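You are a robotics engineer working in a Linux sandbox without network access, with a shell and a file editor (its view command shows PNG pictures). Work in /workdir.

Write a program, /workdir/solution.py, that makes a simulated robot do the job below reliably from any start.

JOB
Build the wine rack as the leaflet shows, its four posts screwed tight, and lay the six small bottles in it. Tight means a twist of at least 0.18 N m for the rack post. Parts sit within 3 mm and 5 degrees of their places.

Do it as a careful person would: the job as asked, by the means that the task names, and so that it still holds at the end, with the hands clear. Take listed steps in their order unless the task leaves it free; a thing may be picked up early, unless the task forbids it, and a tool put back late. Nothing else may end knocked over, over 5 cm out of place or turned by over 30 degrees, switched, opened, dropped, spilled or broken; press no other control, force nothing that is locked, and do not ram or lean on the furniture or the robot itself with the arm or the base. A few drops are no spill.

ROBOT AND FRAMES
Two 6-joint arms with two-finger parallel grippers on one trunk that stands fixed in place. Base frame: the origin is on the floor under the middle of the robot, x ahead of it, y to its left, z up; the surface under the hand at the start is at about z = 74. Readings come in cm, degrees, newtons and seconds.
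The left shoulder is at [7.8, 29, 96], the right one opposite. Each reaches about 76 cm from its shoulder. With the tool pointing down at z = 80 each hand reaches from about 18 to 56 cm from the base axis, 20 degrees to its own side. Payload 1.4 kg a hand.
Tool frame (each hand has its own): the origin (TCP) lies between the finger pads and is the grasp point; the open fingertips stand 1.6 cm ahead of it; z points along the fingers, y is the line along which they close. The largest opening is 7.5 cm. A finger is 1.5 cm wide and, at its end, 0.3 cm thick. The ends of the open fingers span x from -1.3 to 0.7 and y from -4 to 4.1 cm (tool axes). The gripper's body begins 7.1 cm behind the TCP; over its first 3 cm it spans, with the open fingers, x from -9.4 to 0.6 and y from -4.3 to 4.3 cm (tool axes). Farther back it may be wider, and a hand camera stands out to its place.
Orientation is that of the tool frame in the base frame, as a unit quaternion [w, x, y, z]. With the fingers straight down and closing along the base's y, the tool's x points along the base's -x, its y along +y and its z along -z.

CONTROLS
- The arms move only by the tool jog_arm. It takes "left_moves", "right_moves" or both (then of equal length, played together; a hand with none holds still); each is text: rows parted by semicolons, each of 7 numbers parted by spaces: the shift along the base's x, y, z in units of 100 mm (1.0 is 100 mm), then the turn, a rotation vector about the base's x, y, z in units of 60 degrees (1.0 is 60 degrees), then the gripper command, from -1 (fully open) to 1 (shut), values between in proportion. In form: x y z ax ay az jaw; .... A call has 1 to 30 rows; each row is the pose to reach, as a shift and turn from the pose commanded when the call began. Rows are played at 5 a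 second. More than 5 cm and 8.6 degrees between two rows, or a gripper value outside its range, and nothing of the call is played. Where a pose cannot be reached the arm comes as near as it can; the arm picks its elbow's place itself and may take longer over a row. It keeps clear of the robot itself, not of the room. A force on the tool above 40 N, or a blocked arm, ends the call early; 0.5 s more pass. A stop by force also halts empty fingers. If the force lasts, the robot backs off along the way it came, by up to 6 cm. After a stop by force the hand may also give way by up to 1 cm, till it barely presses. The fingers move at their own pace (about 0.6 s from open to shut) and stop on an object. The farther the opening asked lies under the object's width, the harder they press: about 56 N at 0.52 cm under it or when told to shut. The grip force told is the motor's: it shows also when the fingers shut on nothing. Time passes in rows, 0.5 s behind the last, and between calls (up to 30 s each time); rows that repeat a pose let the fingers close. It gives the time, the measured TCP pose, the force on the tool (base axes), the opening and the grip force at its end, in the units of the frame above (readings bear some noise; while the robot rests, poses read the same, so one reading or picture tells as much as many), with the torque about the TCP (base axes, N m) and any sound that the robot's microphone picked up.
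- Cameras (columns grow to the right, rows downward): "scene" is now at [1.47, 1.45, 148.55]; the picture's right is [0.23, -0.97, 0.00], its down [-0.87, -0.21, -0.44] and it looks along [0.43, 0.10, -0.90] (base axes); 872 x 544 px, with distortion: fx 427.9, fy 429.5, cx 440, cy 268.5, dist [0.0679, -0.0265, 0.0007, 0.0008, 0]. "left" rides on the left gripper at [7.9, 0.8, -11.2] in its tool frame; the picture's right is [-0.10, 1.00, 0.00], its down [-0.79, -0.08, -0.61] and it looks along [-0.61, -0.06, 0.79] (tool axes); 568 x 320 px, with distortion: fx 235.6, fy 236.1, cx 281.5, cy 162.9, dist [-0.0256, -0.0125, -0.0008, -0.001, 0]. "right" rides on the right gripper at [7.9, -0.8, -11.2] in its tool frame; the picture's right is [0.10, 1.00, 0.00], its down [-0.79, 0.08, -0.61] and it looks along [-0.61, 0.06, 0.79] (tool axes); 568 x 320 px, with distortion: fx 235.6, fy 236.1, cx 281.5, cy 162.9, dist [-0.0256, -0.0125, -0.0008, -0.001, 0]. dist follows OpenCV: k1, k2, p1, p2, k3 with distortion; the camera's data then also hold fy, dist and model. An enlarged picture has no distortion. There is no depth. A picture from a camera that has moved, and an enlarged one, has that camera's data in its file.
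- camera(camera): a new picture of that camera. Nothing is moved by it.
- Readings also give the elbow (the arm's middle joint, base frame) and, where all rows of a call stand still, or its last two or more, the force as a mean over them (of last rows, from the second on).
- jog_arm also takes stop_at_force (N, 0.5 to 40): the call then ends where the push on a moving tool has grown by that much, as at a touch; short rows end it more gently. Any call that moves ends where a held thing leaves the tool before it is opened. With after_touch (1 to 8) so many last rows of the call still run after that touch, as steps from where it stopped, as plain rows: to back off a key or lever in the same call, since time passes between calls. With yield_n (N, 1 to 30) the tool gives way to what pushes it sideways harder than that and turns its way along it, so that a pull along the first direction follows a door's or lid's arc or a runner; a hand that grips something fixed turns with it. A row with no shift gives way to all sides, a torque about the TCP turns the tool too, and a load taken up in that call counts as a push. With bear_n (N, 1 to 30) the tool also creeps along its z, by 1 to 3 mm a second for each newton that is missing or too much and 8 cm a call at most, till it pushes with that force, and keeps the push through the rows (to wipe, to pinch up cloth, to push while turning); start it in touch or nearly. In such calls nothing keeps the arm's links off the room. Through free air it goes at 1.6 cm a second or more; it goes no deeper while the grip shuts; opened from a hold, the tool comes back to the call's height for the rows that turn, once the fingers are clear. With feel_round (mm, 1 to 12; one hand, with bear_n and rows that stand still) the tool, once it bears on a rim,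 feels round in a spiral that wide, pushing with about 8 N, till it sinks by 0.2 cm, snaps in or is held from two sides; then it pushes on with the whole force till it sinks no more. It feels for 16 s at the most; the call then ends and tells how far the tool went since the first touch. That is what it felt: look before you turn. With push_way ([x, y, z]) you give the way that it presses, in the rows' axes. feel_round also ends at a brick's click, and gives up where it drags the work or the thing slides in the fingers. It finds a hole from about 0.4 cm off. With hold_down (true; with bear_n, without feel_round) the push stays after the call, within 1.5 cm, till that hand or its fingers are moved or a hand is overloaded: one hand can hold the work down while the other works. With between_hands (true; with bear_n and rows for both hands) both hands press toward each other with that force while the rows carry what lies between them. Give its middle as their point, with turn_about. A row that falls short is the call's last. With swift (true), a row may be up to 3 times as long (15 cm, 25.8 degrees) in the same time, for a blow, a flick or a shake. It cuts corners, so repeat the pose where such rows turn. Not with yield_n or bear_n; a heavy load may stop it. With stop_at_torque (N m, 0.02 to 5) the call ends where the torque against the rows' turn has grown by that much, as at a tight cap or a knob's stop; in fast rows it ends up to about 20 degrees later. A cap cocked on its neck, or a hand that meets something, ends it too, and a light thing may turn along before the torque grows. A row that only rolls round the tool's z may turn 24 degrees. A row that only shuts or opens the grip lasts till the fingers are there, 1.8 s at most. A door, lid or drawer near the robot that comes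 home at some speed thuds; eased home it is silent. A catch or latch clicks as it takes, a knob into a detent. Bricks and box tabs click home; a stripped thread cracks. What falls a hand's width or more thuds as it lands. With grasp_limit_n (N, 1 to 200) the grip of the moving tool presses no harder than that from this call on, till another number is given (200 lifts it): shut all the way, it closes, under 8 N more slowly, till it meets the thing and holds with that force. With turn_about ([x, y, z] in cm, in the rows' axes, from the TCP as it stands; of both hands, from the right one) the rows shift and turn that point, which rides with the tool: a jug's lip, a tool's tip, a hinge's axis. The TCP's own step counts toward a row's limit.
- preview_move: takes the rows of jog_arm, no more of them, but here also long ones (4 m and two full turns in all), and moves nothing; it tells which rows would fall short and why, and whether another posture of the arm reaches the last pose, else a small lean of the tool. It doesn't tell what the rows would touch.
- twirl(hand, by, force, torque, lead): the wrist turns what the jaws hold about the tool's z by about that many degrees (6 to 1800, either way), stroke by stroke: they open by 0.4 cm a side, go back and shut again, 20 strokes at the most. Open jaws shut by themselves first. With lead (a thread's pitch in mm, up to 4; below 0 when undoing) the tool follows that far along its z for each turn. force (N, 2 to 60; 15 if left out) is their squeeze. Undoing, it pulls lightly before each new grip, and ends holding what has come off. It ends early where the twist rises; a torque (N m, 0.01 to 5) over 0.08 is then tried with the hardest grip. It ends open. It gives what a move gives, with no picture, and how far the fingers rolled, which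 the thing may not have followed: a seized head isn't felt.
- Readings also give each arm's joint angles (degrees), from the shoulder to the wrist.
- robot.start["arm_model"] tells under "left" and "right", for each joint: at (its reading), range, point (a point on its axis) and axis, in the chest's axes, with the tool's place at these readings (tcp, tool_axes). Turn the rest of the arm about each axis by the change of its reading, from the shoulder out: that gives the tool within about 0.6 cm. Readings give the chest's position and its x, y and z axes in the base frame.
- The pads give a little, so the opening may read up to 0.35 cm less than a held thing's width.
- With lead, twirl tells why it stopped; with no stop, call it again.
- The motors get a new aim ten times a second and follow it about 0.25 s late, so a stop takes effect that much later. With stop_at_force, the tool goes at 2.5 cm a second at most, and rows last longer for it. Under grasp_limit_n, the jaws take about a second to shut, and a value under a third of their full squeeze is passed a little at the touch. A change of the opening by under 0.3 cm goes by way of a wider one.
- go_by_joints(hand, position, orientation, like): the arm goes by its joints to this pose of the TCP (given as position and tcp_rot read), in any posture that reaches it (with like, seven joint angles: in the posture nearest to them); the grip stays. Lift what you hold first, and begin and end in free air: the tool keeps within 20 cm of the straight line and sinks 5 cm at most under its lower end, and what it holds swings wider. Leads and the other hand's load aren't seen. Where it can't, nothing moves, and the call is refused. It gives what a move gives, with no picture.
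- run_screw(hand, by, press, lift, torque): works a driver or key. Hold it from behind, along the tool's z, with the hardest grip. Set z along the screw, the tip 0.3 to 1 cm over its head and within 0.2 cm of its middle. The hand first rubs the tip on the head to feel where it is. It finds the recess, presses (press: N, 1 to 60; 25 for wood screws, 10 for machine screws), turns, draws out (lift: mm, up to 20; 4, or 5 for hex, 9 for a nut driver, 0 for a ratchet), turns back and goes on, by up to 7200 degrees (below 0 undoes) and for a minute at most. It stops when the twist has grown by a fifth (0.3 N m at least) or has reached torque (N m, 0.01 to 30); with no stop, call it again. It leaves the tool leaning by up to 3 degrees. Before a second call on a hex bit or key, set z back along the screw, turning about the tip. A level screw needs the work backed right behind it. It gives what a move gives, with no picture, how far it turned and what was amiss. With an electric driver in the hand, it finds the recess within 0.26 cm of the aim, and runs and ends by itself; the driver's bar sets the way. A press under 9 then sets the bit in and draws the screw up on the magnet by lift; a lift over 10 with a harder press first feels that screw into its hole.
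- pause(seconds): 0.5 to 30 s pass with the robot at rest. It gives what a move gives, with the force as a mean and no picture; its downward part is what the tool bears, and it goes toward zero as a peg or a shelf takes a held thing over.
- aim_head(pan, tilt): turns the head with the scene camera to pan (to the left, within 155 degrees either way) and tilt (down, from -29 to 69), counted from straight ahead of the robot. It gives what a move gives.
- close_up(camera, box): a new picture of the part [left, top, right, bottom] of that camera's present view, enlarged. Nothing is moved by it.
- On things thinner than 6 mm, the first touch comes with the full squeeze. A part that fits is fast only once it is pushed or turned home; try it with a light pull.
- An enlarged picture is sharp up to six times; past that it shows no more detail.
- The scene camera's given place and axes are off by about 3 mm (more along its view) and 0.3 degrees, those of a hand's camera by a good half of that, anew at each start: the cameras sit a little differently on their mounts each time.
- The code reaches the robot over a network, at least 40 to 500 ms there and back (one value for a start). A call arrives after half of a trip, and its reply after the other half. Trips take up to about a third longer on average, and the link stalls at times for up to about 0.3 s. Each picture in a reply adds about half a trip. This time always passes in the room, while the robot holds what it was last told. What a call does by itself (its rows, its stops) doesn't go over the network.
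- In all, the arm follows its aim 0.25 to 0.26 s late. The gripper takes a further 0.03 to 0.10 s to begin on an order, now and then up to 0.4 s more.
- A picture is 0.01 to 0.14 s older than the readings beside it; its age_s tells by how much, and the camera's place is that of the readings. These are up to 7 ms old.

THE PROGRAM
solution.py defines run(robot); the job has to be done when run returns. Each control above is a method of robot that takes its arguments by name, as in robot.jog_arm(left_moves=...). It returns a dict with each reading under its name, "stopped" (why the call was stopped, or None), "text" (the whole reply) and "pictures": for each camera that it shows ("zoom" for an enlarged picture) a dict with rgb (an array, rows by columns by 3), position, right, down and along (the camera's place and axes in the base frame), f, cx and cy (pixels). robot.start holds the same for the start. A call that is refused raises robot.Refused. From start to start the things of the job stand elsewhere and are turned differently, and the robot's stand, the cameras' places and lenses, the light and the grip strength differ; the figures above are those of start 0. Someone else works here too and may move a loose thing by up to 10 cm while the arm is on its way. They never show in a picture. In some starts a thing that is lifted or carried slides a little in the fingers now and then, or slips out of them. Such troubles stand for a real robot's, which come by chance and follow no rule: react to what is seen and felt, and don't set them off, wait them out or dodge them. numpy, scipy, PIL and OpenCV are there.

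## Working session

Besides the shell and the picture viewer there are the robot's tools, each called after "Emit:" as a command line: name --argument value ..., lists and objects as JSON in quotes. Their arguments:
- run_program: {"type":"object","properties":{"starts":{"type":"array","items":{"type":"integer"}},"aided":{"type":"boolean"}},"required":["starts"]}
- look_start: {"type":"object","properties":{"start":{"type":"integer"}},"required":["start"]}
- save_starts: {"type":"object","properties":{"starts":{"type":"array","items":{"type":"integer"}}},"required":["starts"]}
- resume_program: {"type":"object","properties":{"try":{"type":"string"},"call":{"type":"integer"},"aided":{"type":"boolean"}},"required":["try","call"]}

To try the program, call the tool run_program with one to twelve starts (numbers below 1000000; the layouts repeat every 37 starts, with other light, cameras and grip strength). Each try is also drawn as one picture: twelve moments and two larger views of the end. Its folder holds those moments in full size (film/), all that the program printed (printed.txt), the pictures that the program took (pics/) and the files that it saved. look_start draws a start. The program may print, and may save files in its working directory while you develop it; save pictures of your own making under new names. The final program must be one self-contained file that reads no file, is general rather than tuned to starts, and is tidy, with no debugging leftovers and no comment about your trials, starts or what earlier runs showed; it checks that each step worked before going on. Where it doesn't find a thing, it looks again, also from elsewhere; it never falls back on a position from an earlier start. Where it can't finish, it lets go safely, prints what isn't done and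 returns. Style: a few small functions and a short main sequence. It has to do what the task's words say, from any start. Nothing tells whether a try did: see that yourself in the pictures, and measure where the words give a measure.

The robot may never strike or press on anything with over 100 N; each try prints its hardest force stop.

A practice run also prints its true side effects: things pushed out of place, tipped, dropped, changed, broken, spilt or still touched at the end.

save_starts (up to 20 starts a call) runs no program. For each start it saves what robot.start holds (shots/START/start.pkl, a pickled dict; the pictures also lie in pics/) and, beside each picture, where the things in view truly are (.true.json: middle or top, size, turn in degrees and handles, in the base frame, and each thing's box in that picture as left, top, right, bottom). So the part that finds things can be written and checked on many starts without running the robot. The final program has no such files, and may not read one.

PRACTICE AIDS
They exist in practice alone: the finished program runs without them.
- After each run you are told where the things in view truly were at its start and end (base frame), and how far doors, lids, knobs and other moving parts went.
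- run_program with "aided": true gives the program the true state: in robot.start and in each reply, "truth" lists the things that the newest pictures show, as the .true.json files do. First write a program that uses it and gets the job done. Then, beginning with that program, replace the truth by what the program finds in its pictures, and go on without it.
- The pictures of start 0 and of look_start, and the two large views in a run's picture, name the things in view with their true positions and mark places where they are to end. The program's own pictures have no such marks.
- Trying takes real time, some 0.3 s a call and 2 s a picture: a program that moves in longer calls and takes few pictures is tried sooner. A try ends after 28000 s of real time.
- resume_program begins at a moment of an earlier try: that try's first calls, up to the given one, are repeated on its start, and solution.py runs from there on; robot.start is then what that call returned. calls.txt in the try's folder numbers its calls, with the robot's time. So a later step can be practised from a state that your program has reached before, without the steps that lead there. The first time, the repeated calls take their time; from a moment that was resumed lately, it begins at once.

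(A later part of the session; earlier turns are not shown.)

```bash
cd /workdir; cat src/g_plan.py src/i_base.py; cat dev/lab.py dev/hooks.py; cat dev/lg.sh; cat solution.py
```

```text
# ---------------------------------------------------------------- planning how a thing gets to its place

APPROACH, LIFT = 7.0, 5.0
RELAY, BLOCKED, UNCHECKED = 3.0, 10.0, 1.0


class Grasp(NamedTuple):
    """The tool's pose in the thing's frame, what lies between the pads, and whether the thing can be built in like this."""
    G: np.ndarray
    width: float
    cost: float
    final: bool = False


def round_grasp(height, tilt, roll, back=0.0):
    """tilt is counted from the thing's top; with roll 0 the camera is on the side of its top."""
    return shift(back, 0, height) @ turn('y', 180 + tilt) @ turn('z', roll)


def bar_grasps(width, floor, places):
    """Across a bar, with the fingertips at the height floor; places holds x, cost and final."""
    grasps = []
    for (x, cost, final), tilt in itertools.product(places, (0, -15, 15, -30, 30, -45)):
        G = turn('y', 180 + tilt)
        lowest = apply(G, grid((-0.8, 0.7), 0, 1.6))[:, 2].min()
        grasps.append(Grasp(shift(x, 0, floor - lowest) @ G, width, cost + (tilt / 30) ** 2, final))
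    return grasps


RAIL_GRASPS = bar_grasps(2.0, 0.7, [(-3.75, 0, True), (3.75, 0, True), (-10.6, 3, False), (10.6, 3, False)])
GRASPS = {
    BOTTLE_RAIL: RAIL_GRASPS,
    NECK_RAIL: RAIL_GRASPS,
    TIE: bar_grasps(2.4, 0.15, [(0, 0, True), (-2.5, 0.8, True), (2.5, 0.8, True), (-5.5, 2, False), (5.5, 2, False)]),
    POST: [Grasp(round_grasp(5.2, 15, 180), 2.5, 0, True)]
    + [Grasp(round_grasp(5.2, tilt, roll), 2.5, 0.3) for tilt in (0, 35, 50) for roll in (0, 180)]
    + [Grasp(round_grasp(5.8, 63, 180), 2.5, 2)]
    + [Grasp(round_grasp(4.5, tilt, roll, 0.7), 2.5, 1) for tilt in (50, 90, 125) for roll in (0, 180)],
    BOTTLE: [Grasp(round_grasp(7.5, tilt, roll), 5.0, abs(tilt - 65) / 60, True) for tilt in (42, 52, 62, 90, 115) for roll in (0, 180)]
    + [Grasp(round_grasp(3.5, tilt, roll), 5.0, 2) for tilt in (120, 140) for roll in (0, 180)]
    + [Grasp(round_grasp(16, tilt, roll), 2.45, 1.5) for tilt, roll in ((0, 0), (30, 180), (60, 180), (90, 0))],
    STUD: [Grasp(round_grasp(3.5, tilt, 180), 0.8, abs(tilt - 15) / 40) for tilt in (0, 15, 35)]}


class Step(NamedTuple):
    """The arm takes the thing with the tool at source and lets go of it at goal. blockers would be in the way."""
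    cost: float
    arm: Arm
    thing: Thing
    grasp: Grasp
    source: np.ndarray
    goal: np.ndarray
    final: bool
    blockers: list


def strain(margin):
    return np.where(margin > 2, 2.5 * np.exp(-margin.clip(0) / 6), np.inf)


def judge(cell, arm, thing, T, grasp, sweep=1, opening=1.4):
    """Cost of each symmetric way to hold the thing at T, and for each the loose things in the way.

    With sweep, so many ways in a row have to be free."""
    tools = T @ thing.kind.symmetries @ grasp.G
    ways = np.stack([tools @ shift(z=-d) for d in np.linspace(0, APPROACH, 4)] + [shift(z=d) @ tools for d in (LIFT / 2, LIFT)], 1)
    q, margin = arm.reach(ways)
    centres, radii = arm.balls(q, grasp.width + opening)
    gaps = {t: gap.min(1) for t, gap in cell.gaps(centres, radii, [thing]).items()}
    gaps[thing] = (Thing(thing.kind, T).dist(centres[:, :4], 7.0) - radii).min((1, 2)) + 0.3
    costs, blocked = strain(margin.min(1)), {}
    for other, gap in gaps.items():
        if other is None or other is thing or other.kind in (BOARD, BASE):
            costs += np.where(gap > -0.05, 0.3 * np.exp(-gap.clip(0) / 0.5), np.inf)
        elif other in cell.loose():
            blocked[other] = gap < 0.2
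            costs += np.where(blocked[other], BLOCKED, 3 * np.exp(-gap.clip(0) / 0.6))
        else:
            gap = gap - (1 if other.kind is LEAFLET else 0 if other in cell.rack else 0.3)
            costs += np.where(gap > 0.1, 3 * np.exp(-gap.clip(0) / 0.6), np.inf)
    worst = np.argmax([np.roll(costs, k) for k in range(sweep)], 0)
    worst = (np.arange(len(costs)) - worst) % len(costs)
    return costs[worst], [[t for t in blocked if blocked[t][k]] for k in worst]


def rough_costs(arm, kind, poses):
    """For each pose and grasp, a guess at the cost that heeds only the arm's reach and the table."""
    tools = poses[:, None, None] @ kind.symmetries @ np.array([g.G for g in GRASPS[kind]])[:, None]
    hand = hand_balls(arm.side, 4.0)[::3]
    above = (tools[..., 2, :3] @ hand[:, :3].T - hand[:, 3]).min(-1) + tools[..., 2, 3] > TABLE - 0.3
    costs = np.full(above.shape, np.inf)
    costs[above] = strain(np.minimum(arm.reach(tools[above])[1], arm.reach(shift(z=LIFT) @ tools[above])[1]))
    return costs.min(-1) + UNCHECKED


def free_spots(cell, thing, rests, count):
    """Poses in which the thing may be put down, on the boards, near them or on the base, and their costs."""
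    flats, kind, n = cell.all(BOARD, BASE), thing.kind, 10 * count
    corners = np.vstack([apply(t.T, grid((-1, 1), (-1, 1), 0) * t.kind.size / 2) for t in flats])
    low, high = corners.min(0) - [2, 11, 0], corners.max(0) + [5, 11, 0]
    place, yaw = RNG.uniform(low, high, (n, 3)), RNG.uniform(0, 360, n)
    place[::3, 1], yaw[::2] = RNG.normal(cell.base.middle[1], 10, len(place[::3])), np.round(yaw[::2] / 90) * 90
    place[:, 2] = level(place, flats)
    T = shift(*place.T) @ turn('z', yaw) @ np.array(rests)[RNG.integers(len(rests), size=n)]
    centres, radii = apply(T, kind.balls[:, :3]), kind.balls[:, 3]
    foot = np.concatenate([centres[:, ::2] + d for d in grid((-1, 1), (-1, 1), 0) * (0.5 + 0.4 * kind.size[1])], 1)
    rise, outer = level(foot, flats) - place[:, 2:], norm((foot - place[:, None])[..., :2], axis=-1) > max(7, 0.25 * kind.size[0])
    firm = (((rise == 0) | (rise < 0) & outer) & ((foot > low) & (foot < high))[..., :2].all(-1)).all(1)
    T, centres = T[firm], centres[firm]
    gap = (norm(centres[:, :, None] - apply(cell.base.T, STUDS + UP * 3), axis=-1).min(2) - radii).min(1)
    gap = np.min([gap] + [g for t, g in cell.gaps(centres, radii, [thing, *flats]).items() if t], 0)
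    T, gap = T[gap > 1.5][:count], gap[gap > 1.5][:count]
    return T, np.exp(-gap / 4) + 1.5 * (T[:, 2, 2] < 0.5) + norm(T[:, :3, 3] - thing.middle, axis=1) / 60


def cheapest_chain(costs, first_spot, first_goal):
    """costs[pose, hold] lists the starts, then the spots for regrasping, then the goals.

    Gives the least cost and the chain of (pose, hold), each pair of which is one carry."""
    starts, spots, goals = np.split(costs, [first_spot, first_goal])
    so_far, chains, best = starts.min(0), [[(s, h)] for h, s in enumerate(starts.argmin(0))], (np.inf, [])
    for _ in range(3):
        total = so_far + goals
        goal, hold = np.unravel_index(total.argmin(), total.shape)
        if total.min() < best[0]:
            best = total.min(), chains[hold] + [(first_goal + goal, hold)]
        if not len(spots):
            break
        down = so_far + spots
        up, came = down.min(1, keepdims=True) + spots + RELAY, down.argmin(1)
        so_far, chains = up.min(0), [chains[came[s]] + [(first_spot + s, came[s]), (first_spot + s, h)] for h, s in enumerate(up.argmin(0))]
    return best


def starting_poses(thing):
    """A bar may also be taken as if it were rolled a little: the pads turn it to fit."""
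    rolls = np.array([0] if thing.kind.round else [0, -12, 12])
    return thing.T @ shift(z=np.abs(rolls) / 30) @ turn('x', rolls), np.abs(rolls) / 3


def first_step(cell, thing, goals, goal_costs, final, relays, limit):
    """The first carry of the cheapest way to one of the goals, or None. Only the holds that look best are judged in full."""
    kind, (starts, start_costs) = thing.kind, starting_poses(thing)
    spots, spot_costs = free_spots(cell, thing, kind.rests[:1 + kind.round], relays) if relays else (np.zeros((0, 4, 4)), [])
    poses, holds = np.concatenate([starts, spots, goals]), list(itertools.product(cell.arms, GRASPS[kind]))
    first_spot, first_goal = len(starts), len(starts) + len(spots)
    extra = (np.r_[start_costs, spot_costs, goal_costs][:, None] + [grasp.cost for _, grasp in holds]) / 2
    extra[first_goal:, [final and not grasp.final for _, grasp in holds]] = np.inf
    costs, judged = np.hstack([rough_costs(arm, kind, poses) for arm in cell.arms]) + extra, {}
    while True:
        total, chain = cheapest_chain(costs, first_spot, first_goal)
        fresh = [link for link in chain if link not in judged]
        if total >= limit:
            return None
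        if not fresh:
            break
        pose, hold = min(fresh, key=lambda link: first_spot <= link[0] < first_goal)
        arm, grasp = holds[hold]
        ways, blockers = judge(cell, arm, thing, poses[pose], grasp, 7 if final and kind is POST and pose >= first_goal else 1)
        judged[pose, hold] = poses[pose] @ kind.symmetries[ways.argmin()], blockers[ways.argmin()]
        costs[pose, hold] = ways.min() + extra[pose, hold]
        if len(judged) % 100 == 0:
            costs += [[2.0 * ((p, h) not in judged) for h in range(len(holds))] for p in range(len(poses))]
    (arm, grasp), (source, here), (goal, there) = holds[chain[0][1]], judged[chain[0]], judged[chain[1]]
    return Step(total, arm, thing, grasp, source, goal, final and len(chain) == 2, here + there + judged[chain[-1]][1])


def best_step(cell, things, goals, goal_costs=None, final=True):
    """The best next carry for getting one of the things to one of the goals."""
    best, goal_costs = None, np.zeros(len(goals)) if goal_costs is None else goal_costs
    for relays, thing in itertools.product((0, 150, 500), things * bool(len(goals))):
        if not best or best.cost > {0: 0, 150: RELAY + 4 * UNCHECKED, 500: 2 * BLOCKED}[relays]:
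            best = first_step(cell, thing, goals, goal_costs, final, relays, best.cost if best else 4 * BLOCKED) or best
    if not best:
        raise Trouble(f'no way to move a {things[0].kind.name}')
    return best


def step_aside(cell, thing):
    """A carry that takes the thing away from where it is, and keeps it from the rack and the strip between the boards."""
    spots, costs = free_spots(cell, thing, thing.kind.rests[:1 + (thing.T[2, 2] < 0.5 and thing.kind.round)], 400)
    sideways = np.abs(apply(spots, thing.kind.balls[:, :3])[..., 1] - building_site(cell)[1, 3]).min(1)
    ok = (sideways > 22) & (norm(spots[:, :3, 3] - thing.T[:3, 3], axis=1) > 10)
    crowding = 4 * np.exp((22 - sideways) / 8) * (thing.kind is BOTTLE)
    return best_step(cell, [thing], spots[ok], (2 * costs + crowding)[ok], final=False)


def building_site(cell):
    """Where both arms reach the base well: crosswise between the boards, its y pointing away from the robot."""
    boards = cell.all(BOARD)
    y = np.mean([t.middle[1] for t in boards]) if len(boards) == 2 else cell.base.middle[1]
    return shift(37.5, y, TABLE) @ turn('z', -90)


# ---------------------------------------------------------------- dragging the base to where both arms reach it

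GYRATION = 10.0
RIM = np.r_[grid(np.linspace(-15.5, 15.5, 7), (-7.8, 7.8), 0.5), grid((-15.5, 15.5), (-2.6, 2.6), 0.5)]


def dragged(T, stud, ways, steps):
    """The poses that the base passes through while one stud is moved, again and again, by each of the ways."""
    poses = [np.tile(T, (len(ways), 1, 1))]
    for _ in range(steps):
        r = poses[-1][:, :3, :3] @ stud
        spin = np.cross(r, ways)[:, 2] / (GYRATION ** 2 + stud @ stud)
        at = poses[-1][:, :3, 3] + r
        poses.append(shift(*(at + ways).T) @ turn('z', np.degrees(spin)) @ shift(*-at.T) @ poses[-1])
    return np.stack(poses[1:], 1)


def base_is_placed(cell):
    offset = inv(building_site(cell)) @ cell.base.T
    return abs(offset[1, 3]) < 4 and abs(offset[0, 3]) < 6 and abs(offset[1, 0]) < 0.18


def drags(cell):
    """All drags (stud, shift, poses passed), those that bring the base nearest to the building site first."""
    site, ways, found = building_site(cell), ring((0, 0, 0), 1, 24)[0], []
    for stud in STUDS:
        poses = dragged(cell.base.T, stud, ways, 16)
        rim = apply(poses, RIM)
        far = np.min([((rim - apply(site @ S, RIM)) ** 2).sum(-1).mean(-1) for S in BASE.symmetries], 0) ** 0.5
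        for thing in cell.all(BOARD, LEAFLET):
            def depth(P):
                return (thing.kind.size[:2] / 2 + 0.3 - np.abs(apply(inv(thing.T), P)[..., :2])).min(-1).max(-1).clip(0)
            crush = depth(rim) if thing.kind is BOARD else (1.5 - thing.dist(rim).min(-1)).clip(0)
            far += 6 * np.maximum.accumulate((crush - crush[:, 0].min()).clip(0), 1)
        found += [(far[k, n] + 0.08 * n, stud, ways[k] * (n + 1), poses[k, :n + 1]) for k, n in enumerate(1 + far[:, 1:].argmin(1))]
    return [drag[1:] for drag in sorted(found, key=lambda drag: drag[0])]


def drag_step(cell, stud, way, poses):
    """How to make this drag, or None if no arm can."""
    thing, steps = Thing(STUD, cell.base.T @ shift(*stud)), []
    rest = copy.copy(cell)
    rest.things = [t for t in cell.things if t is not cell.base]
    for arm, grasp in itertools.product(cell.arms, GRASPS[STUD]):
        ways = [judge(rest, arm, thing, shift(*way * part) @ thing.T, grasp) for part in (0, 0.5, 1.1)]
        costs = np.max([costs for costs, _ in ways], 0) + grasp.cost
        source, k = thing.T @ STUD.symmetries[costs.argmin()], costs.argmin()
        steps.append(Step(costs.min(), arm, thing, grasp, source, shift(*way) @ source, False, [t for _, blockers in ways for t in blockers[k]]))
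    step = min(steps, key=lambda step: step.cost)
    swept = apply(poses, BASE.balls[:, :3])
    step.blockers.extend(t for t in cell.loose() if t.dist(swept).min() < 1.8 and t.dist(swept).min() < t.dist(cell.base.balls[0]).min() + 0.3)
    return step if step.cost < np.inf else None


def drag_base(cell):
    """Makes one drag by a stud; or, if things are in its way, takes one of them aside."""
    for stud, way, poses in drags(cell)[:40]:
        step = drag_step(cell, stud, way, poses)
        if step and step.blockers:
            return perform(cell, step)
        if step:
            break
    else:
        raise Trouble('the base is out of reach')
    arm = step.arm
    reach_for(cell, arm, step.thing, step.source, step.grasp, cell.rack)
    shut(arm, step.grasp, 25)
    start = arm.T
    try:
        arm.glide(shift(*way + 0.7 * unit(way)) @ start, 0.7, free=False)
    finally:
        cell.base.T = dragged(cell.base.T, stud, ((arm.T - start)[:3, 3] * [1, 1, 0] / 16)[None], 16)[0, -1]
        let_go(arm, 2.5)
    if cell.track(cell.close_up(cell.rack, 30), cell.rack, sliding(1.2, 7))[0] < 0.6:
        raise Trouble('the base is not where it should be')
"""development support: the library plus logging, picture dumps and snapshots (none of it goes into the final program)"""
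import os
for _k in ('OMP_NUM_THREADS','OPENBLAS_NUM_THREADS'): os.environ[_k]='1'
import glob,pickle,time,copy,traceback,sys
for _f in sorted(glob.glob('/workdir/src/[a-z]_*.py')): exec(compile(open(_f).read(),_f,'exec'))
cv2.setNumThreads(0)
np.set_printoptions(precision=2,suppress=True,linewidth=200)
KINDS={'slate base':BASE,'cross tie':TIE,'rack post':POST,'small merlot bottle':BOTTLE,'neck rail':NECK_RAIL,'bottle rail':BOTTLE_RAIL}
ALLKINDS={k.name:k for k in ALL_KINDS}
CELL=[];_log=[]
def log(*a):
    if not _log: _log.append(open('log.txt','w',buffering=1))
    print(f"{CELL[0].link.now['t']:7.1f}" if CELL else '',*a,file=_log[0])
def from_truth(truth):
    return [Thing(KINDS[t['name']],shift(*t['centre'][:2],t['foot_top_z'][0])@turn('z',t['yaw'])) for t in truth if t['tilt']<45]
def overlay(pic,things,k=1.5):
    im=cv2.resize(pic.rgb[...,::-1],None,fx=k,fy=k,interpolation=cv2.INTER_CUBIC)
    for c in cv2.findContours(pic.hidden,cv2.RETR_LIST,cv2.CHAIN_APPROX_NONE)[0]: cv2.polylines(im,[(c*k).astype(np.int32)],True,(255,128,0),1)
    for t in things:
        for p in (pic.project(t.T,*t.edges(pic.eye,things))[1]+.5)*k-.5: cv2.circle(im,tuple(np.round(p*8).astype(int)),7,(0,255,0),-1,cv2.LINE_AA,3)
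    return im
def pack(things): return [(t.kind.name,t.T) for t in things]
def unpack(L): return [Thing(ALLKINDS[k],T) for k,T in L]
_n=[0]
def dump(pic,things,tag):
    """stores the picture and the model for later drawing (show.py)"""
    _n[0]+=1;os.makedirs('d',exist_ok=True)
    pickle.dump((cv2.imencode('.jpg',pic.rgb,[1,95])[1],pic.T,pic.f,pic.centre,np.packbits(pic.hidden),pack(things)),open(f'd/{_n[0]:03d}_{tag}.pkl','wb'));return _n[0]
def undump(f):
    j,T,fo,c,h,L=pickle.load(open(f,'rb'));p=Picture(cv2.imdecode(j,1),T,fo,c);p.hidden=np.unpackbits(h)[:p.hidden.size].reshape(p.hidden.shape);return p,unpack(L)
def tw(A,B): return between(A,B)/TWIST_UNITS
def nm(t): return f'{t.kind.name}({t.middle[0]:.0f},{t.middle[1]:.0f},{t.middle[2]:.1f})' if t else 'table'
def snapshot(c):
    ix=lambda t:c.things.index(t) if t in c.things else None
    return copy.deepcopy(dict(things=pack(c.things),rack=[ix(t) for t in c.rack],head_fix=c.head_fix,head=c.head and (c.head.T,c.head.f,c.head.centre),lens=c.lens,
        arms=[{**{k:v for k,v in a.__dict__.items() if k not in('link','held')},'held':ix(a.held)} for a in c.arms]))
def revive(robot,s):
    class R: start={**robot.start,'pictures':{'scene':{'dist':s['lens']}}}
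    c=Cell(R);c.link.robot=robot;c.things=unpack(s['things']);c.rack=[c.things[i] for i in s['rack']];c.head_fix=s['head_fix'];c.head=Picture(np.zeros((544,872,3),np.uint8),*s['head'])
    for a,d in zip(c.arms,s['arms']): a.__dict__.update(copy.deepcopy(d));a.held=None if d['held'] is None else c.things[d['held']]
    return c
def states(folder):
    out=[];f=open(f'/workdir/runs/{folder}/states.pkl','rb')
    try:
        while 1: out.append(pickle.load(f))
    except Exception: return out
def restore(robot,folder):
    t,s,now=min(states(folder),key=lambda e:abs(e[0]-robot.start['t']));print('restored',t,robot.start['t']);return revive(robot,s)
def offline(folder,t=1e9):
    t,s,now=min(states(folder),key=lambda e:abs(e[0]-t))
    class R: start=now
    return revive(R,s)
def keep():
    c=CELL[0];pickle.dump((c.link.now['t'],snapshot(c),{k:v for k,v in c.link.now.items() if k not in('pictures','arm_model','text')}),open('states.pkl','ab'))
_call=Link.__call__;NCALL=[0]
def _logged(self,control,**kw):
    keep();NCALL[0]+=1
    r=_call(self,control,**kw)
    odd=[l for l in r['text'].split('\n') if l and not l.startswith(('t:','left_','right_','chest','head','truth')) and 'joints allow' not in l]
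    if odd and control not in('close_up','camera'): log('   >>',NCALL[0],control,odd)
    return r
Link.__call__=_logged
_init=Cell.__init__
def _made(self,robot): _init(self,robot);CELL[:]=[self]
Cell.__init__=_made
def wrap(owner,name):
    def deco(f):
        old=owner[name] if isinstance(owner,dict) else getattr(owner,name)
        new=lambda *a,**k:f(old,*a,**k)
        owner.__setitem__(name,new) if isinstance(owner,dict) else setattr(owner,name,new)
    return deco
G=globals()
@wrap(Cell,'look')
def _(old,c,arm,*a,**k):
    T=arm.T;p,ok=old(c,arm,*a,**k);s=np.array([support(p,t,c.things) for t in c.things if t is not arm.held and norm(t.middle-T[:3,3])<45]).reshape(-1,2)
    log(' look',arm.name[0],dump(p,c.things,'look'),'ok' if ok else 'FAILED','moved',tw(T,arm.T),'off',arm.offset,arm.errors[12:],f'sup {s[:,0]@s[:,1]/max(1,s[:,1].sum()):.2f} {s[:,1].sum():.0f}');return p,ok
@wrap(Cell,'track')
def _(old,c,p,things,*a,**k):
    T=things[0].T;r=old(c,p,things,*a,**k);log('  track',dump(p,c.things,'track'),nm(things[0]),len(things),tw(T,things[0].T),f'{r[0]:.2f} {r[1]:.0f}');return r
@wrap(G,'find')
def _(old,p,known,kinds):
    n=len(known);t=time.process_time();old(p,known,kinds)
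    if kinds: log(' find',dump(p,known,'find'),f'{time.process_time()-t:.1f}s',[f'{nm(t)} {t.merit:.2f}' for t in known[n:]],'lacking',[k.name for k in ALL_KINDS if sum(t.kind is k for t in known)<k.count])
@wrap(Arm,'follow')
def _(old,arm,path,*a,**k):
    old(arm,path,*a,**k);T=shift(*arm.errors[12:])@forward(arm.side,path[-1]);log('   move',arm.name[0],len(path),arm.T[:3,3],'err',tw(T,arm.T),'dq',arm.q-path[-1],'sag',arm.sag,'lag',arm.lag)
@wrap(Arm,'resync')
def _(old,arm): log('   resync',arm.name,arm.aim-arm.reading);old(arm)
if os.path.exists('/workdir/dev/hooks.py'): exec(compile(open('/workdir/dev/hooks.py').read(),'hooks','exec'))
def truth_of(c,t):
    L=[r for r in c.link.now.get('truth',[]) if KINDS.get(r['name']) is t.kind]
    if not L: return ''
    r=min(L,key=lambda r:norm(t.middle-r['centre']));return f"true-model {np.array(r['centre'])-t.middle} yaw {r['yaw']} tilt {r['tilt']}"
def sname(s): return f"{s.arm.name[0]} {nm(s.thing)} g{[g is s.grasp for g in GRASPS[s.thing.kind]].index(True)} cost {s.cost:.1f} -> {s.goal[:3,3]} {'FINAL' if s.final else ''} {[nm(b) for b in s.blockers]}"
@wrap(G,'pick')
def _(old,c,s):
    log('PICK',f'call {NCALL[0]}',sname(s),truth_of(c,s.thing));old(c,s);log(' picked',s.arm.width,'grip',tw(inv(s.grasp.G),s.arm.grip))
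@wrap(G,'perform')
def _(old,c,s):
    if s.blockers: log('BLOCKED',sname(s))
    old(c,s)
@wrap(G,'shut')
def _(old,arm,g,f):
    try: old(arm,g,f)
    finally: log('  shut',arm.width)
@wrap(G,'recover')
def _(old,c): log('RECOVER',f'call {NCALL[0]}');old(c)
@wrap(G,'drag_base')
def _(old,c):
    log('DRAG',f'call {NCALL[0]}',c.base.middle,heading(c.base.T[:3,0]).round(1),truth_of(c,c.base));old(c)
@wrap(G,'weed')
def _(old,c,p):
    r=old(c,p)
    if r: log(' WEEDED',[nm(t) for t in r])
    return r
@wrap(Fitting,'watch')
def _(old,f,*a):
    old(f,*a);log(' watch miss',f.miss.ravel(),truth_of(f.cell,f.thing),'| base',truth_of(f.cell,f.cell.base))
@wrap(Fitting,'finish')
def _(old,f):
    try: old(f)
    finally: log('FINISH',nm(f.thing),'miss',f.miss.ravel(),truth_of(f.cell,f.thing),'| base',truth_of(f.cell,f.cell.base))
@wrap(Arm,'wiggle')
def _(old,arm,T,size,*a):
    old(arm,T,size,*a);log('  wiggle',size,tw(T,arm.T),CELL[0].link.now[arm.name+'_contact_force'])
@wrap(Arm,'play')
def _(old,arm,aims,*a,**k):
    q=arm.q;r=old(arm,aims,*a,**k)
    if 'stop_at_torque' in k: log('  stroke',r,'J6',q[5].round(),arm.q[5].round(),'z',arm.T[2,3].round(2),CELL[0].link.now[arm.name+'_torque'],CELL[0].link.now[arm.name+'_contact_force'])
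    return r
_tinit=Trouble.__init__
def _t(self,*a): Exception.__init__(self,*a);log('TROUBLE',f'call {NCALL[0]}',*a)
Trouble.__init__=_t
#!/bin/bash
# lg.sh run start from to [pattern to drop]
awk -v a=$3 -v b=$4 '$1+0>=a && $1+0<=b' /workdir/runs/$1_start$2/log.txt | grep -Ev "${5:-^$}" | sed -E 's/ sag .*//; s/\[ +/[/g; s/ +\]/]/g; s/  +/ /g; s/ off \[.*\] sup/ sup/; s/yaw [-0-9.]+ tilt/tilt/g' | cut -c1-${W:-190}
import sys;sys.path.insert(0,'/workdir/dev')
import lab,time,traceback
def run(robot):
    t0=time.time()
    try: lab.run(robot)
    except Exception: print(traceback.format_exc());lab.log(traceback.format_exc())
    lab.keep();print(round(time.time()-t0),'s real',round(time.process_time()),'s cpu')
```

```bash
cd /workdir; cat > dev/build.sh <<'EOF'
#!/bin/bash
# build.sh final -> self-contained solution.py ; build.sh dev -> logging stub
cd /workdir
if [ "$1" = dev ]; then cp dev/stub.py solution.py; else cat src/[a-z]_*.py > solution.py; fi
wc -l solution.py
EOF
chmod +x dev/build.sh; cp solution.py dev/stub.py
ls runs/019_start12; wc -l runs/019_start12/calls.txt; head -5 runs/019_start12/calls.txt; ls runs/019_start12/pics | wc -l; grep -E "PICK|FINISH|DRAG|TROUBLE|RECOVER|BLOCKED" runs/019_start12/log.txt | cut -c1-110; du -sh runs; df -h /workdir | tail -1; nproc
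```

```text
calls.txt
d
film
film.png
log.txt
pics
printed.txt
solution.py
states.pkl
912 runs/019_start12/calls.txt
1 0.9 s go_by_joints
2 6.0 s jog_arm
3 7.0 s go_by_joints
4 12.2 s jog_arm
5 13.6 s aim_head
422
   68.9 DRAG call 28 [47.56 -5.01 76.1 ] -90.8 true-model [-0.46 -0.39 -0.  ] yaw -91.0 tilt 0
   97.4 DRAG call 42 [44.18 -5.45 76.08] -102.5 true-model [-0.48 -0.45  0.02] yaw -103.0 tilt 0
  142.5 DRAG call 59 [42.25 -5.44 76.11] -95.3 true-model [-0.45 -0.36 -0.01] yaw -96.0 tilt 0
  167.3 DRAG call 73 [41.65 -5.45 76.15] -93.2 true-model [-0.45 -0.35 -0.05] yaw -93.0 tilt 0
  193.5 PICK call 89 l bottle rail(45,19,76.2) g3 cost 2.7 -> [46.85 -5.63 75.6 ] FINAL [] true-model [-0.25 -
  231.6 FINISH bottle rail(47,-6,77.0) miss [-0.  0.  0.  0.  0.  0.] true-model [-0.38 -0.35  0.04] yaw -93.0
  231.6 PICK call 113 l neck rail(45,14,76.7) g0 cost 0.9 -> [35.88 -5.21 75.58] FINAL [] true-model [-0.28 -0
  271.1 FINISH neck rail(36,-5,77.5) miss [0. 0. 0. 0. 0. 0.] true-model [-0.59 -0.34  0.04] yaw -92.0 tilt 0 
  271.1 PICK call 136 r post(30,-48,79.8) g0 cost 1.1 -> [ 35.47 -18.64  77.16] FINAL [] true-model [-0.63 -0.
  527.3 FINISH post(35,-19,82.2) miss [-0.  0.  0. -0.  0. -0.] true-model [-0.4  -0.47  0.04] yaw -164.0 tilt
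  527.3 PICK call 228 l post(29,-9,79.0) g0 cost 0.9 -> [36.49  8.46 77.2 ] FINAL [] true-model [-0.42 -0.29 -
  821.9 FINISH post(36,8,82.2) miss [-0.  0.  0. -0.  0.  0.] true-model [-0.21 -0.42 -0.02] yaw -5.0 tilt 0 |
  821.9 PICK call 336 r post(46,-57,79.0) g0 cost 0.7 -> [ 46.21 -18.98  77.24] FINAL [] true-model [-11.78  3
 1049.9 FINISH post(46,-19,82.3) miss [0. 0. 0. 0. 0. 0.] true-model [-11.45   0.01  -0.06] yaw -164.0 tilt 0 
 1049.9 PICK call 421 l post(45,24,79.8) g0 cost 0.9 -> [47.34  7.98 77.26] FINAL [] true-model [-0.23 -0.45 -
 1259.6 FINISH post(47,8,82.3) miss [-0. -0.  0. -0. -0.  0.] true-model [-0.31 -0.53 -0.11] yaw 105.0 tilt 0 
 1259.6 PICK call 503 l bottle(37,42,83.2) g4 cost 1.5 -> [50.89 -5.72 79.54] FINAL [] true-model [-0.13 -0.44
 1314.3 FINISH bottle(42,-5,79.5) miss [-0.07  0.04 -0.2  -0.07  0.05  0.12] true-model [-0.38 -0.52 -0.02] ya
 1314.3 PICK call 533 l bottle(37,32,84.0) g2 cost 3.7 -> [ 50.56 -13.22  79.57] FINAL [] true-model [-0.2  -0
 1358.9 FINISH bottle(41,-13,79.7) miss [-0.02 -0.16 -0.09 -0.06 -0.16  0.24] true-model [-0.23 -0.53 -0.16] y
 1358.9 PICK call 558 l bottle(54,35,84.0) g2 cost 3.8 -> [51.16  1.77 79.6 ] FINAL [] true-model [-0.2  -0.51
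 1407.8 FINISH bottle(42,2,79.6) miss [-0.01 -0.19 -0.12 -0.01 -0.19  0.17] true-model [-0.19 -0.51 -0.13] yaw
 1407.8 PICK call 587 l bottle rail(61,-6,75.4) g5 cost 4.1 -> [46.68 -5.53 84.27] FINAL [] true-model [-0.37 
 1458.6 FINISH bottle rail(47,-6,85.7) miss [0. 0. 0. 0. 0. 0.] true-model [-0.16 -0.41 -0.06] yaw 87.0 tilt 0
 1458.6 PICK call 618 r neck rail(53,-33,76.7) g1 cost 1.1 -> [35.57 -5.17 84.25] FINAL [] true-model [-0.53 -
 1525.1 FINISH neck rail(36,-5,86.1) miss [-0.  0.  0.  0.  0.  0.] true-model [-0.17 -0.42 -0.05] yaw -92.0 t
 1525.1 PICK call 653 l cross tie(60,33,75.4) g1 cost 3.1 -> [41.69  8.06 85.89] FINAL [] true-model [-0.17 -0
 1621.0 FINISH cross tie(42,8,86.5) miss [-0.  0.  0. -0.  0.  0.] true-model [-0.23 -0.39 -0.11] yaw -2.0 til
 1621.0 PICK call 696 r cross tie(54,-39,75.4) g6 cost 5.5 -> [ 40.48 -18.88  85.81] FINAL [] true-model [-0.5
 1755.6 FINISH cross tie(41,-19,86.5) miss [ 0.  0. -0.  0.  0. -0.] true-model [-0.43 -0.49 -0.06] yaw -2.0 t
 1755.6 PICK call 753 r bottle(41,-42,84.0) g0 cost 2.0 -> [50.73 -5.67 88.19] FINAL [] true-model [-0.64 -0.3
 1817.0 TROUBLE call 790 the bottle does not sit in its place
 1817.0 FINISH bottle(42,-5,88.1) miss [ 0.06  0.3  -0.18  0.06  0.31  0.05] true-model [-0.36 -0.48 -0.02] ya
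 1817.0 RECOVER call 790
 1830.5 PICK call 800 r bottle(42,-5,88.1) g4 cost 2.6 -> [50.82 -5.78 88.14] FINAL [] true-model [-0.39 -0.32
 1880.7 FINISH bottle(42,-5,88.1) miss [ 0.02  0.21 -0.19 -0.02  0.21 -0.05] true-model [-0.5  -0.41  0.04] ya
 1880.7 PICK call 826 r bottle(38,-50,84.0) g4 cost 2.7 -> [ 50.56 -13.22  88.15] FINAL [] true-model [-0.7 -0
 1927.0 FINISH bottle(41,-13,88.2) miss [-0.   -0.08 -0.07 -0.03 -0.08  0.09] true-model [-0.42 -0.43 -0.1 ] y
 1927.0 PICK call 851 r bottle(60,-65,76.5) g10 cost 12.6 -> [ 34.15 -51.91  77.3 ]  [] true-model [-0.56 -0.6
 1980.6 PICK call 881 r bottle(36,-43,77.4) g4 cost 2.6 -> [51.13  1.74 88.11] FINAL [] true-model [-0.62 -0.5
 2028.7 FINISH bottle(42,2,87.9) miss [-0.09  0.   -0.22  0.    0.   -0.14] true-model [-0.5  -0.57  0.18] yaw
951M	runs
/dev/vda        252G  2.5G   79G   4% /
2
```

```bash
cd /workdir; dev/lg.sh 019 12 330 720 "track|>>" | cut -c1-170 | head -170
```

```text
 334.2 wiggle 0.3 [-0.12 0.02 1.4 0.29 0.18 -0.71] [-1.5, 0.2, 9.2]
 334.2 look r 98 ok moved [-0.02 0.05 -0.01 -0.02 0.01 0.1] sup 0.85 625
 334.2 watch miss [-0.08 -0.09 0.98 -0.06 -0.08 0.98] true-model [-0.56 -0.44 0.14] tilt 1 | base true-model [-0.52 -0.45 -0.09] tilt 0
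 341.2 wiggle 0.6 [-0.04 0.12 1.48 0.4 -0.26 -0.83] [-2.2, -0.3, 6.2]
 341.2 look r 101 ok moved [-0.01 -0.06 -0. -0.01 0.02 -0.14] sup 0.85 634
 341.2 watch miss [-0.08 -0.04 1.01 -0.04 -0.06 1.01] true-model [-0.6 -0.42 0.02] tilt 1 | base true-model [-0.51 -0.46 -0.09] tilt 0
 348.6 wiggle 0.9 [0.05 0.07 0.8 0.32 0.09 -1.62] [-1.4, -0.6, 5.3]
 351.3 move r 3 [35.61 -18.44 85.1] err [0.25 0.15 0.29 0.16 -0.47 0.1] dq [0.1 -0.15 -0.52 0.17 0. 0.]
 352.5 move r 1 [35.17 -18.61 84.75] err [-0.15 -0.05 -0.07 -0.14 0.29 -0.] dq [0.02 0.03 0.12 0.16 0.03 0.02]
 352.5 look r 104 ok moved [0.1 0.01 0.03 0.04 -0.12 -0.13] sup 0.83 689
 352.5 watch miss [0.04 -0.02 2.53 -0.11 -0.06 2.53] true-model [-0.6 -0.5 0.09] tilt 0 | base true-model [-0.5 -0.45 -0.1] tilt 0
 354.8 move r 1 [35.3 -18.88 83.84] err [-0.02 -0.23 -0. -0.01 0.22 -0.39] dq [-0.4 -0.01 0.03 0.2 -0.06 0.]
 356.0 move r 1 [35.28 -18.64 83.76] err [-0.05 0.01 -0.09 0.22 0.13 0.1] dq [-0.1 0.09 0.13 -0.1 -0.26 -0.2]
 357.6 move r 3 [35.18 -18.64 83.22] err [-0.14 0.01 0.72 0.19 -0.06 0.11] dq [0. -1.2 -0.24 1.35 -0.16 -0.1]
 357.6 look r 107 ok moved [-0.01 -0.02 -0.03 -0.02 0.03 0.09] sup 0.86 632
 357.6 watch miss [0.07 -0.18 0.93 0.07 -0.18 0.93] true-model [-0.55 -0.53 0.08] tilt 1 | base true-model [-0.52 -0.47 -0.1] tilt 0
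 364.7 wiggle 0.1 [-0.14 -0.04 1.38 0.01 -0.02 -0.33] [-1.3, -0.5, 8.7]
 364.7 look r 110 ok moved [-0.03 -0.01 -0.01 -0.05 0.06 0.01] sup 0.84 629
 364.7 watch miss [0.09 -0.15 0.98 0.12 -0.13 0.98] true-model [-0.6 -0.39 0.04] tilt 1 | base true-model [-0.52 -0.48 -0.09] tilt 0
 371.6 wiggle 0.3 [0.01 0.06 0.88 -0.24 -0.17 -0.04] [0.0, -0.2, 1.9]
 371.6 look r 113 ok moved [0.04 -0. 0. -0.07 -0.03 0.01] sup 0.84 611
 371.6 watch miss [0.02 0.01 0.29 -0.13 -0.01 0.29] true-model [-0.65 -0.48 0.14] tilt 0 | base true-model [-0.63 -0.48 -0.08] tilt 0
 374.3 shut 2.47
 380.8 stroke None J6 -83.0 73.0 z 82.45 [-0.09, 0.31, 0.09] [-4.3, -2.9, 2.5]
 389.5 move r 23 [35.37 -18.59 82.37] err [-0.08 0.01 -0.05 0.25 -0.12 -0.3] dq [-0.05 -0.25 0.5 -0.52 -0.18 0.28]
 389.5 look r 116 ok moved [-0.06 0.1 0.01 -0. -0.09 0.13] sup 0.76 834
 393.3 shut 2.47
 400.1 stroke None J6 -74.0 73.0 z 82.34 [0.11, 0.13, 0.1] [-3.9, -3.8, 1.8]
 408.3 move r 23 [35.43 -18.6 82.43] err [-0.01 0.01 0.01 0.05 -0.17 -0.05] dq [0.02 -0.16 0.22 -0.25 0.01 0.07]
 410.9 shut 2.47
 417.6 stroke None J6 -75.0 73.0 z 82.36 [0.02, 0.16, 0.09] [-5.6, -2.6, 1.4]
 426.4 move r 23 [35.47 -18.5 82.41] err [0.03 0.11 -0.01 0.08 0.06 0.06] dq [0.12 0.14 -0.18 0.05 -0.09 0.07]
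 429.2 shut 2.44
 436.6 stroke None J6 -75.0 73.0 z 82.34 [-0.01, 0.15, 0.11] [-3.9, -2.4, 1.6]
 444.9 move r 23 [35.37 -18.69 82.41] err [-0.08 -0.08 -0.01 -0.24 0.07 -0.16] dq [0.02 -0.06 0.12 0.05 0.21 0.17]
 447.5 shut 2.44
 454.2 stroke None J6 -75.0 73.0 z 82.36 [0.06, 0.19, 0.06] [-4.6, -3.5, 1.2]
 462.4 move r 23 [35.51 -18.51 82.45] err [0.07 0.09 0.03 0.17 0.06 0.06] dq [0.02 0.14 -0.28 0.15 -0.19 -0.03]
 465.0 shut 2.44
 471.2 stroke None J6 -75.0 73.0 z 82.4 [0.02, 0.08, 0.1] [-4.5, -3.0, 1.0]
 479.5 move r 23 [35.47 -18.65 82.37] err [0.03 -0.04 -0.05 -0.14 -0.23 -0.06] dq [0.02 -0.06 0.22 -0.35 0.21 0.07]
 482.3 shut 2.42
 490.1 stroke None J6 -75.0 74.0 z 82.34 [0.05, 0.16, 0.09] [-3.6, -2.9, 1.1]
 498.3 move r 23 [35.36 -18.54 82.45] err [-0.08 0.07 0.03 0.23 0.16 0.17] dq [0.02 -0.06 0.02 0.15 -0.29 -0.13]
 501.1 shut 2.42
 504.5 stroke stopped in row 8 (right hand): the torque grew by the amount asked; the commanded pose is now the measured one J6 -75.0 -36.0 z 82.44 [-0.02, -0.12, -0.24] 
 509.7 move r 7 [35.52 -18.59 82.36] err [0.08 0.02 -0.06 -0.19 -0.23 2.27] dq [0.12 0.24 -0.18 0.35 0.11 -2.23]
 510.9 move r 1 [35.58 -18.66 82.34] err [0.14 -0.05 -0.08 0.16 -0.38 2.18] dq [-0.18 0.14 0.02 0.05 -0.19 -2.43]
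 512.2 move r 1 [35.43 -18.57 82.37] err [-0.01 0.03 -0.05 -0.02 -0.3 1.6] dq [0.12 -0.06 0.22 -0.05 0.01 -1.53]
 513.4 move r 1 [35.68 -18.66 82.47] err [0.24 -0.05 0.05 0.07 -0.45 0.81] dq [-0.18 0.04 -0.18 -0.05 0.01 -1.03]
 516.0 shut 2.44
 521.0 stroke stopped in row 22 (right hand): the held thing left the tool; the commanded pose is now the measured one J6 -75.0 43.0 z 82.84 [-0.06, 0.1, -0.07] [1.4, 0.2
 527.3 move r 8 [35.59 -17.66 89.48] err [0.05 0.56 0.02 0.85 -0.86 1.12] dq [0.61 -0.47 0.65 -1.41 -0.55 -0.38]
 527.3 look r 118 ok moved [0.02 -0.05 -0.01 -0.08 0.05 -0.22] sup 0.78 1623
 527.3 FINISH post(35,-19,82.2) miss [-0. 0. 0. -0. 0. -0.] true-model [-0.4 -0.47 0.04] tilt 0 | base true-model [-0.46 -0.52 -0.1] tilt 0
 527.3 PICK call 228 l post(29,-9,79.0) g0 cost 0.9 -> [36.49 8.46 77.2] FINAL [] true-model [-0.42 -0.29 -0.05] tilt 0
 538.4 move r 7 [-13.12 -54.45 106.83] err [0.23 0.87 1.09 -1.69 0.11 1.46] dq [-1.08 -2.48 0.31 0.77 -1.5 -2.22]
 550.0 move l 1 [29.01 -7.29 97.65] err [-0.51 0.18 -0.31 0.12 0.69 -0.97] dq [0.24 -0.82 2.03 -0.62 -0.65 -0.64]
 550.0 look l 121 ok moved [0.04 0.35 -0.15 0.4 0.13 -0.05] sup 0.91 981
 553.0 move l 1 [29.38 -6.96 85.49] err [-0.18 0.42 -0.45 0.91 0.84 -0.26] dq [-0.18 0.45 0.27 0.57 -0.32 -0.39]
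 553.0 look l 123 ok moved [0.08 0.03 -0.14 -0.08 0.12 -0.45] sup 0.90 884
 555.6 move l 3 [29.69 -8.04 82.93] err [0.29 0.11 0.06 -0.18 -0.06 0.34] dq [-0.41 -0.1 0.04 -0.11 -0.05 -0.06]
 555.6 look l 125 ok moved [0.26 0.14 -0.07 0.02 -0.07 0.35] sup 0.91 797
 558.1 move l 1 [29.45 -8.28 82.47] err [0.1 0.02 0.06 -0.19 -0.12 -0.01] dq [-0.12 -0.17 0.17 -0.2 -0.02 -0.13]
 560.0 move l 4 [28.89 -8.85 78.71] err [-0.22 0.32 -0.32 0.68 0.35 -0.01] dq [0.05 0.18 0.44 0.14 0.03 0.04]
 561.4 move l 1 [29.15 -9.25 79.11] err [0.05 -0.08 0.08 -0.07 -0.2 -0.09] dq [0.05 -0.02 -0.16 0.04 0.13 -0.06]
 563.0 shut 2.42
 565.2 move l 6 [29.12 -9.03 83.5] err [-0.06 0.27 -0.66 0.44 0.24 0.1] dq [-0.1 0.33 0.96 -0.79 -0. 0.]
 565.2 look l 127 ok moved [-0.11 0.1 -0.2 0.13 0.19 -0.09] sup 0.87 781
 565.2 picked 2.42 grip [-0.02 -0.08 -0.17 -0.1 -0.05 0.05]
 570.4 move l 5 [36.78 8.39 87.47] err [0.26 -0.11 0.24 -0.34 -0.37 -0.03] dq [-0.13 -0.05 -0.46 0.01 -0.09 -0.14]
 570.4 look l 129 ok moved [0.08 -0.11 0.04 -0.1 -0.05 -0.29] sup 0.89 1104
 570.4 watch miss [0.12 0.45 5.26 0.05 0.37 5.26] true-model [-0.46 -0.45 0.01] tilt 1 | base true-model [-0.45 -0.53 -0.1] tilt 0
 573.1 move l 3 [36.42 8.35 84.8] err [-0.08 -0.03 -0.05 0.27 0.34 -0.17] dq [0.12 0.31 -0.35 0.48 -0. -0.05]
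 573.1 look l 132 ok moved [0.14 0.19 0.12 -0.07 -0.14 0.31] sup 0.90 1152
 573.1 watch miss [-0.11 0.15 2.74 -0.1 0.16 2.74] true-model [-0.44 -0.43 0.04] tilt 1 | base true-model [-0.44 -0.52 -0.09] tilt 0
 575.6 move l 2 [36.58 8.48 83.81] err [0.17 0.03 0.04 -0.28 -0.27 0.1] dq [-0.23 -0.12 0.12 -0.38 -0.1 -0.11]
 576.9 move l 1 [36.52 8.41 83.84] err [0.11 -0.04 0.07 -0.18 0.03 -0.02] dq [-0.13 0.08 -0.28 0.12 -0.2 -0.11]
 578.5 move l 3 [36.35 8.5 83.12] err [-0.06 0.05 0.69 0.08 -0.18 0.07] dq [0.07 -0.98 -0.35 1.25 0.2 0.09]
 578.5 look l 135 ok moved [0.03 0.03 0.07 0.01 -0.05 0.07] sup 0.88 1050
 578.5 watch miss [-0.11 -0.13 0.98 -0.08 -0.15 0.98] true-model [-0.46 -0.43 0.01] tilt 1 | base true-model [-0.43 -0.5 -0.09] tilt 0
 585.4 wiggle 0.1 [-0.11 0.07 1.44 0.08 -0.21 -0.05] [-1.7, 1.5, 7.0]
 585.4 look l 138 ok moved [-0.06 -0.01 -0.02 0.11 0.02 -0.] sup 0.88 1045
 585.4 watch miss [-0.08 -0.1 1. -0.06 -0.11 1.] true-model [-0.49 -0.4 0.01] tilt 1 | base true-model [-0.43 -0.49 -0.08] tilt 0
 592.2 wiggle 0.3 [0.04 0.03 1.05 -0.1 -0.43 0.04] [-0.5, 2.6, 0.8]
 592.2 look l 141 ok moved [0.02 -0.03 -0.05 -0.01 0.03 -0.02] sup 0.88 1044
 592.2 watch miss [0.02 0.03 0.42 -0.03 0.06 0.42] true-model [-0.38 -0.42 -0.03] tilt 0 | base true-model [-0.4 -0.5 -0.08] tilt 0
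 594.8 shut 2.42
 598.6 stroke None J6 4.0 -68.0 z 82.51 [0.01, -0.1, 0.09] [-6.5, 3.4, 0.6]
 606.8 move l 23 [36.52 8.26 82.7] err [0.19 -0.15 0.24 -0.01 -0.83 -0.45] dq [0.25 -0.34 -0.08 -0.31 0.48 -0.24]
 606.8 look l 144 ok moved [-0.02 -0.19 0.02 0.06 -0.23 0.08] sup 0.80 895
 609.1 move l 1 [36.04 8.58 82.36] err [-0.2 0.15 -0.09 0.56 0.2 0.2] dq [0.16 0.04 0.16 0.39 0.35 0.35]
 610.3 move l 1 [36.45 8.27 82.5] err [0.21 -0.16 0.05 0.02 -0.21 0.09] dq [0.06 0.34 -0.64 0.19 0.15 0.15]
 611.6 move l 1 [36.39 8.36 82.43] err [0.15 -0.07 -0.03 -0.12 -0.22 0.19] dq [-0.04 0.14 -0.14 -0.21 0.05 0.15]
 614.2 shut 2.44
 620.4 stroke None J6 79.0 -69.0 z 82.1 [0.0, -0.08, 0.12] [-7.2, 3.2, -0.2]
 628.6 move l 23 [36. 8.51 82.37] err [-0.24 0.08 -0.08 0.06 0.3 -0.4] dq [0.06 -0.16 0.46 -0.11 -0.15 -0.35]
 629.9 move l 1 [36.04 8.5 82.35] err [-0.2 0.08 -0.1 0.1 0.23 0.08] dq [0.06 -0.06 0.36 -0.01 -0.05 0.15]
 631.1 move l 1 [36.19 8.47 82.46] err [-0.05 0.05 0.01 0.18 -0.01 -0.1] dq [0.06 -0.06 0.06 0.09 0.15 -0.05]
 633.7 shut 2.42
 640.3 stroke None J6 79.0 -69.0 z 82.37 [0.01, -0.26, 0.09] [-6.3, 3.7, 0.5]
 648.6 move l 23 [36.37 8.41 82.49] err [0.13 -0.02 0.03 0.18 -0.35 -0.18] dq [0.06 0.04 -0.14 -0.11 0.35 -0.15]
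 651.2 shut 2.42
 658.6 stroke None J6 80.0 -68.0 z 82.43 [0.01, -0.24, 0.14] [-7.0, 2.6, 0.6]
 666.8 move l 23 [36.27 8.37 82.48] err [0.03 -0.05 0.03 -0. -0.07 0.09] dq [0.06 0.04 -0.14 0.09 0.05 0.15]
 669.8 shut 2.42
 677.2 stroke None J6 80.0 -68.0 z 82.42 [0.14, -0.1, 0.08] [-6.3, 3.8, 0.7]
 685.5 move l 23 [36.26 8.42 82.47] err [0.02 -0. 0.01 -0.1 -0.05 -0.01] dq [-0.04 -0.06 0.06 -0.11 -0.05 -0.05]
 688.1 shut 2.42
 695.1 stroke None J6 80.0 -69.0 z 82.42 [0.11, 0.09, 0.12] [-6.2, 1.8, 1.5]
 703.4 move l 23 [36.26 8.34 82.45] err [0.02 -0.08 -0.01 -0.12 -0.07 -0.01] dq [0.06 0.04 -0.04 -0.11 -0.05 0.05]
 706.2 shut 2.42
 713.2 stroke None J6 80.0 -68.0 z 82.4 [0.13, 0.09, 0.07] [-4.9, 3.2, 1.5]
```

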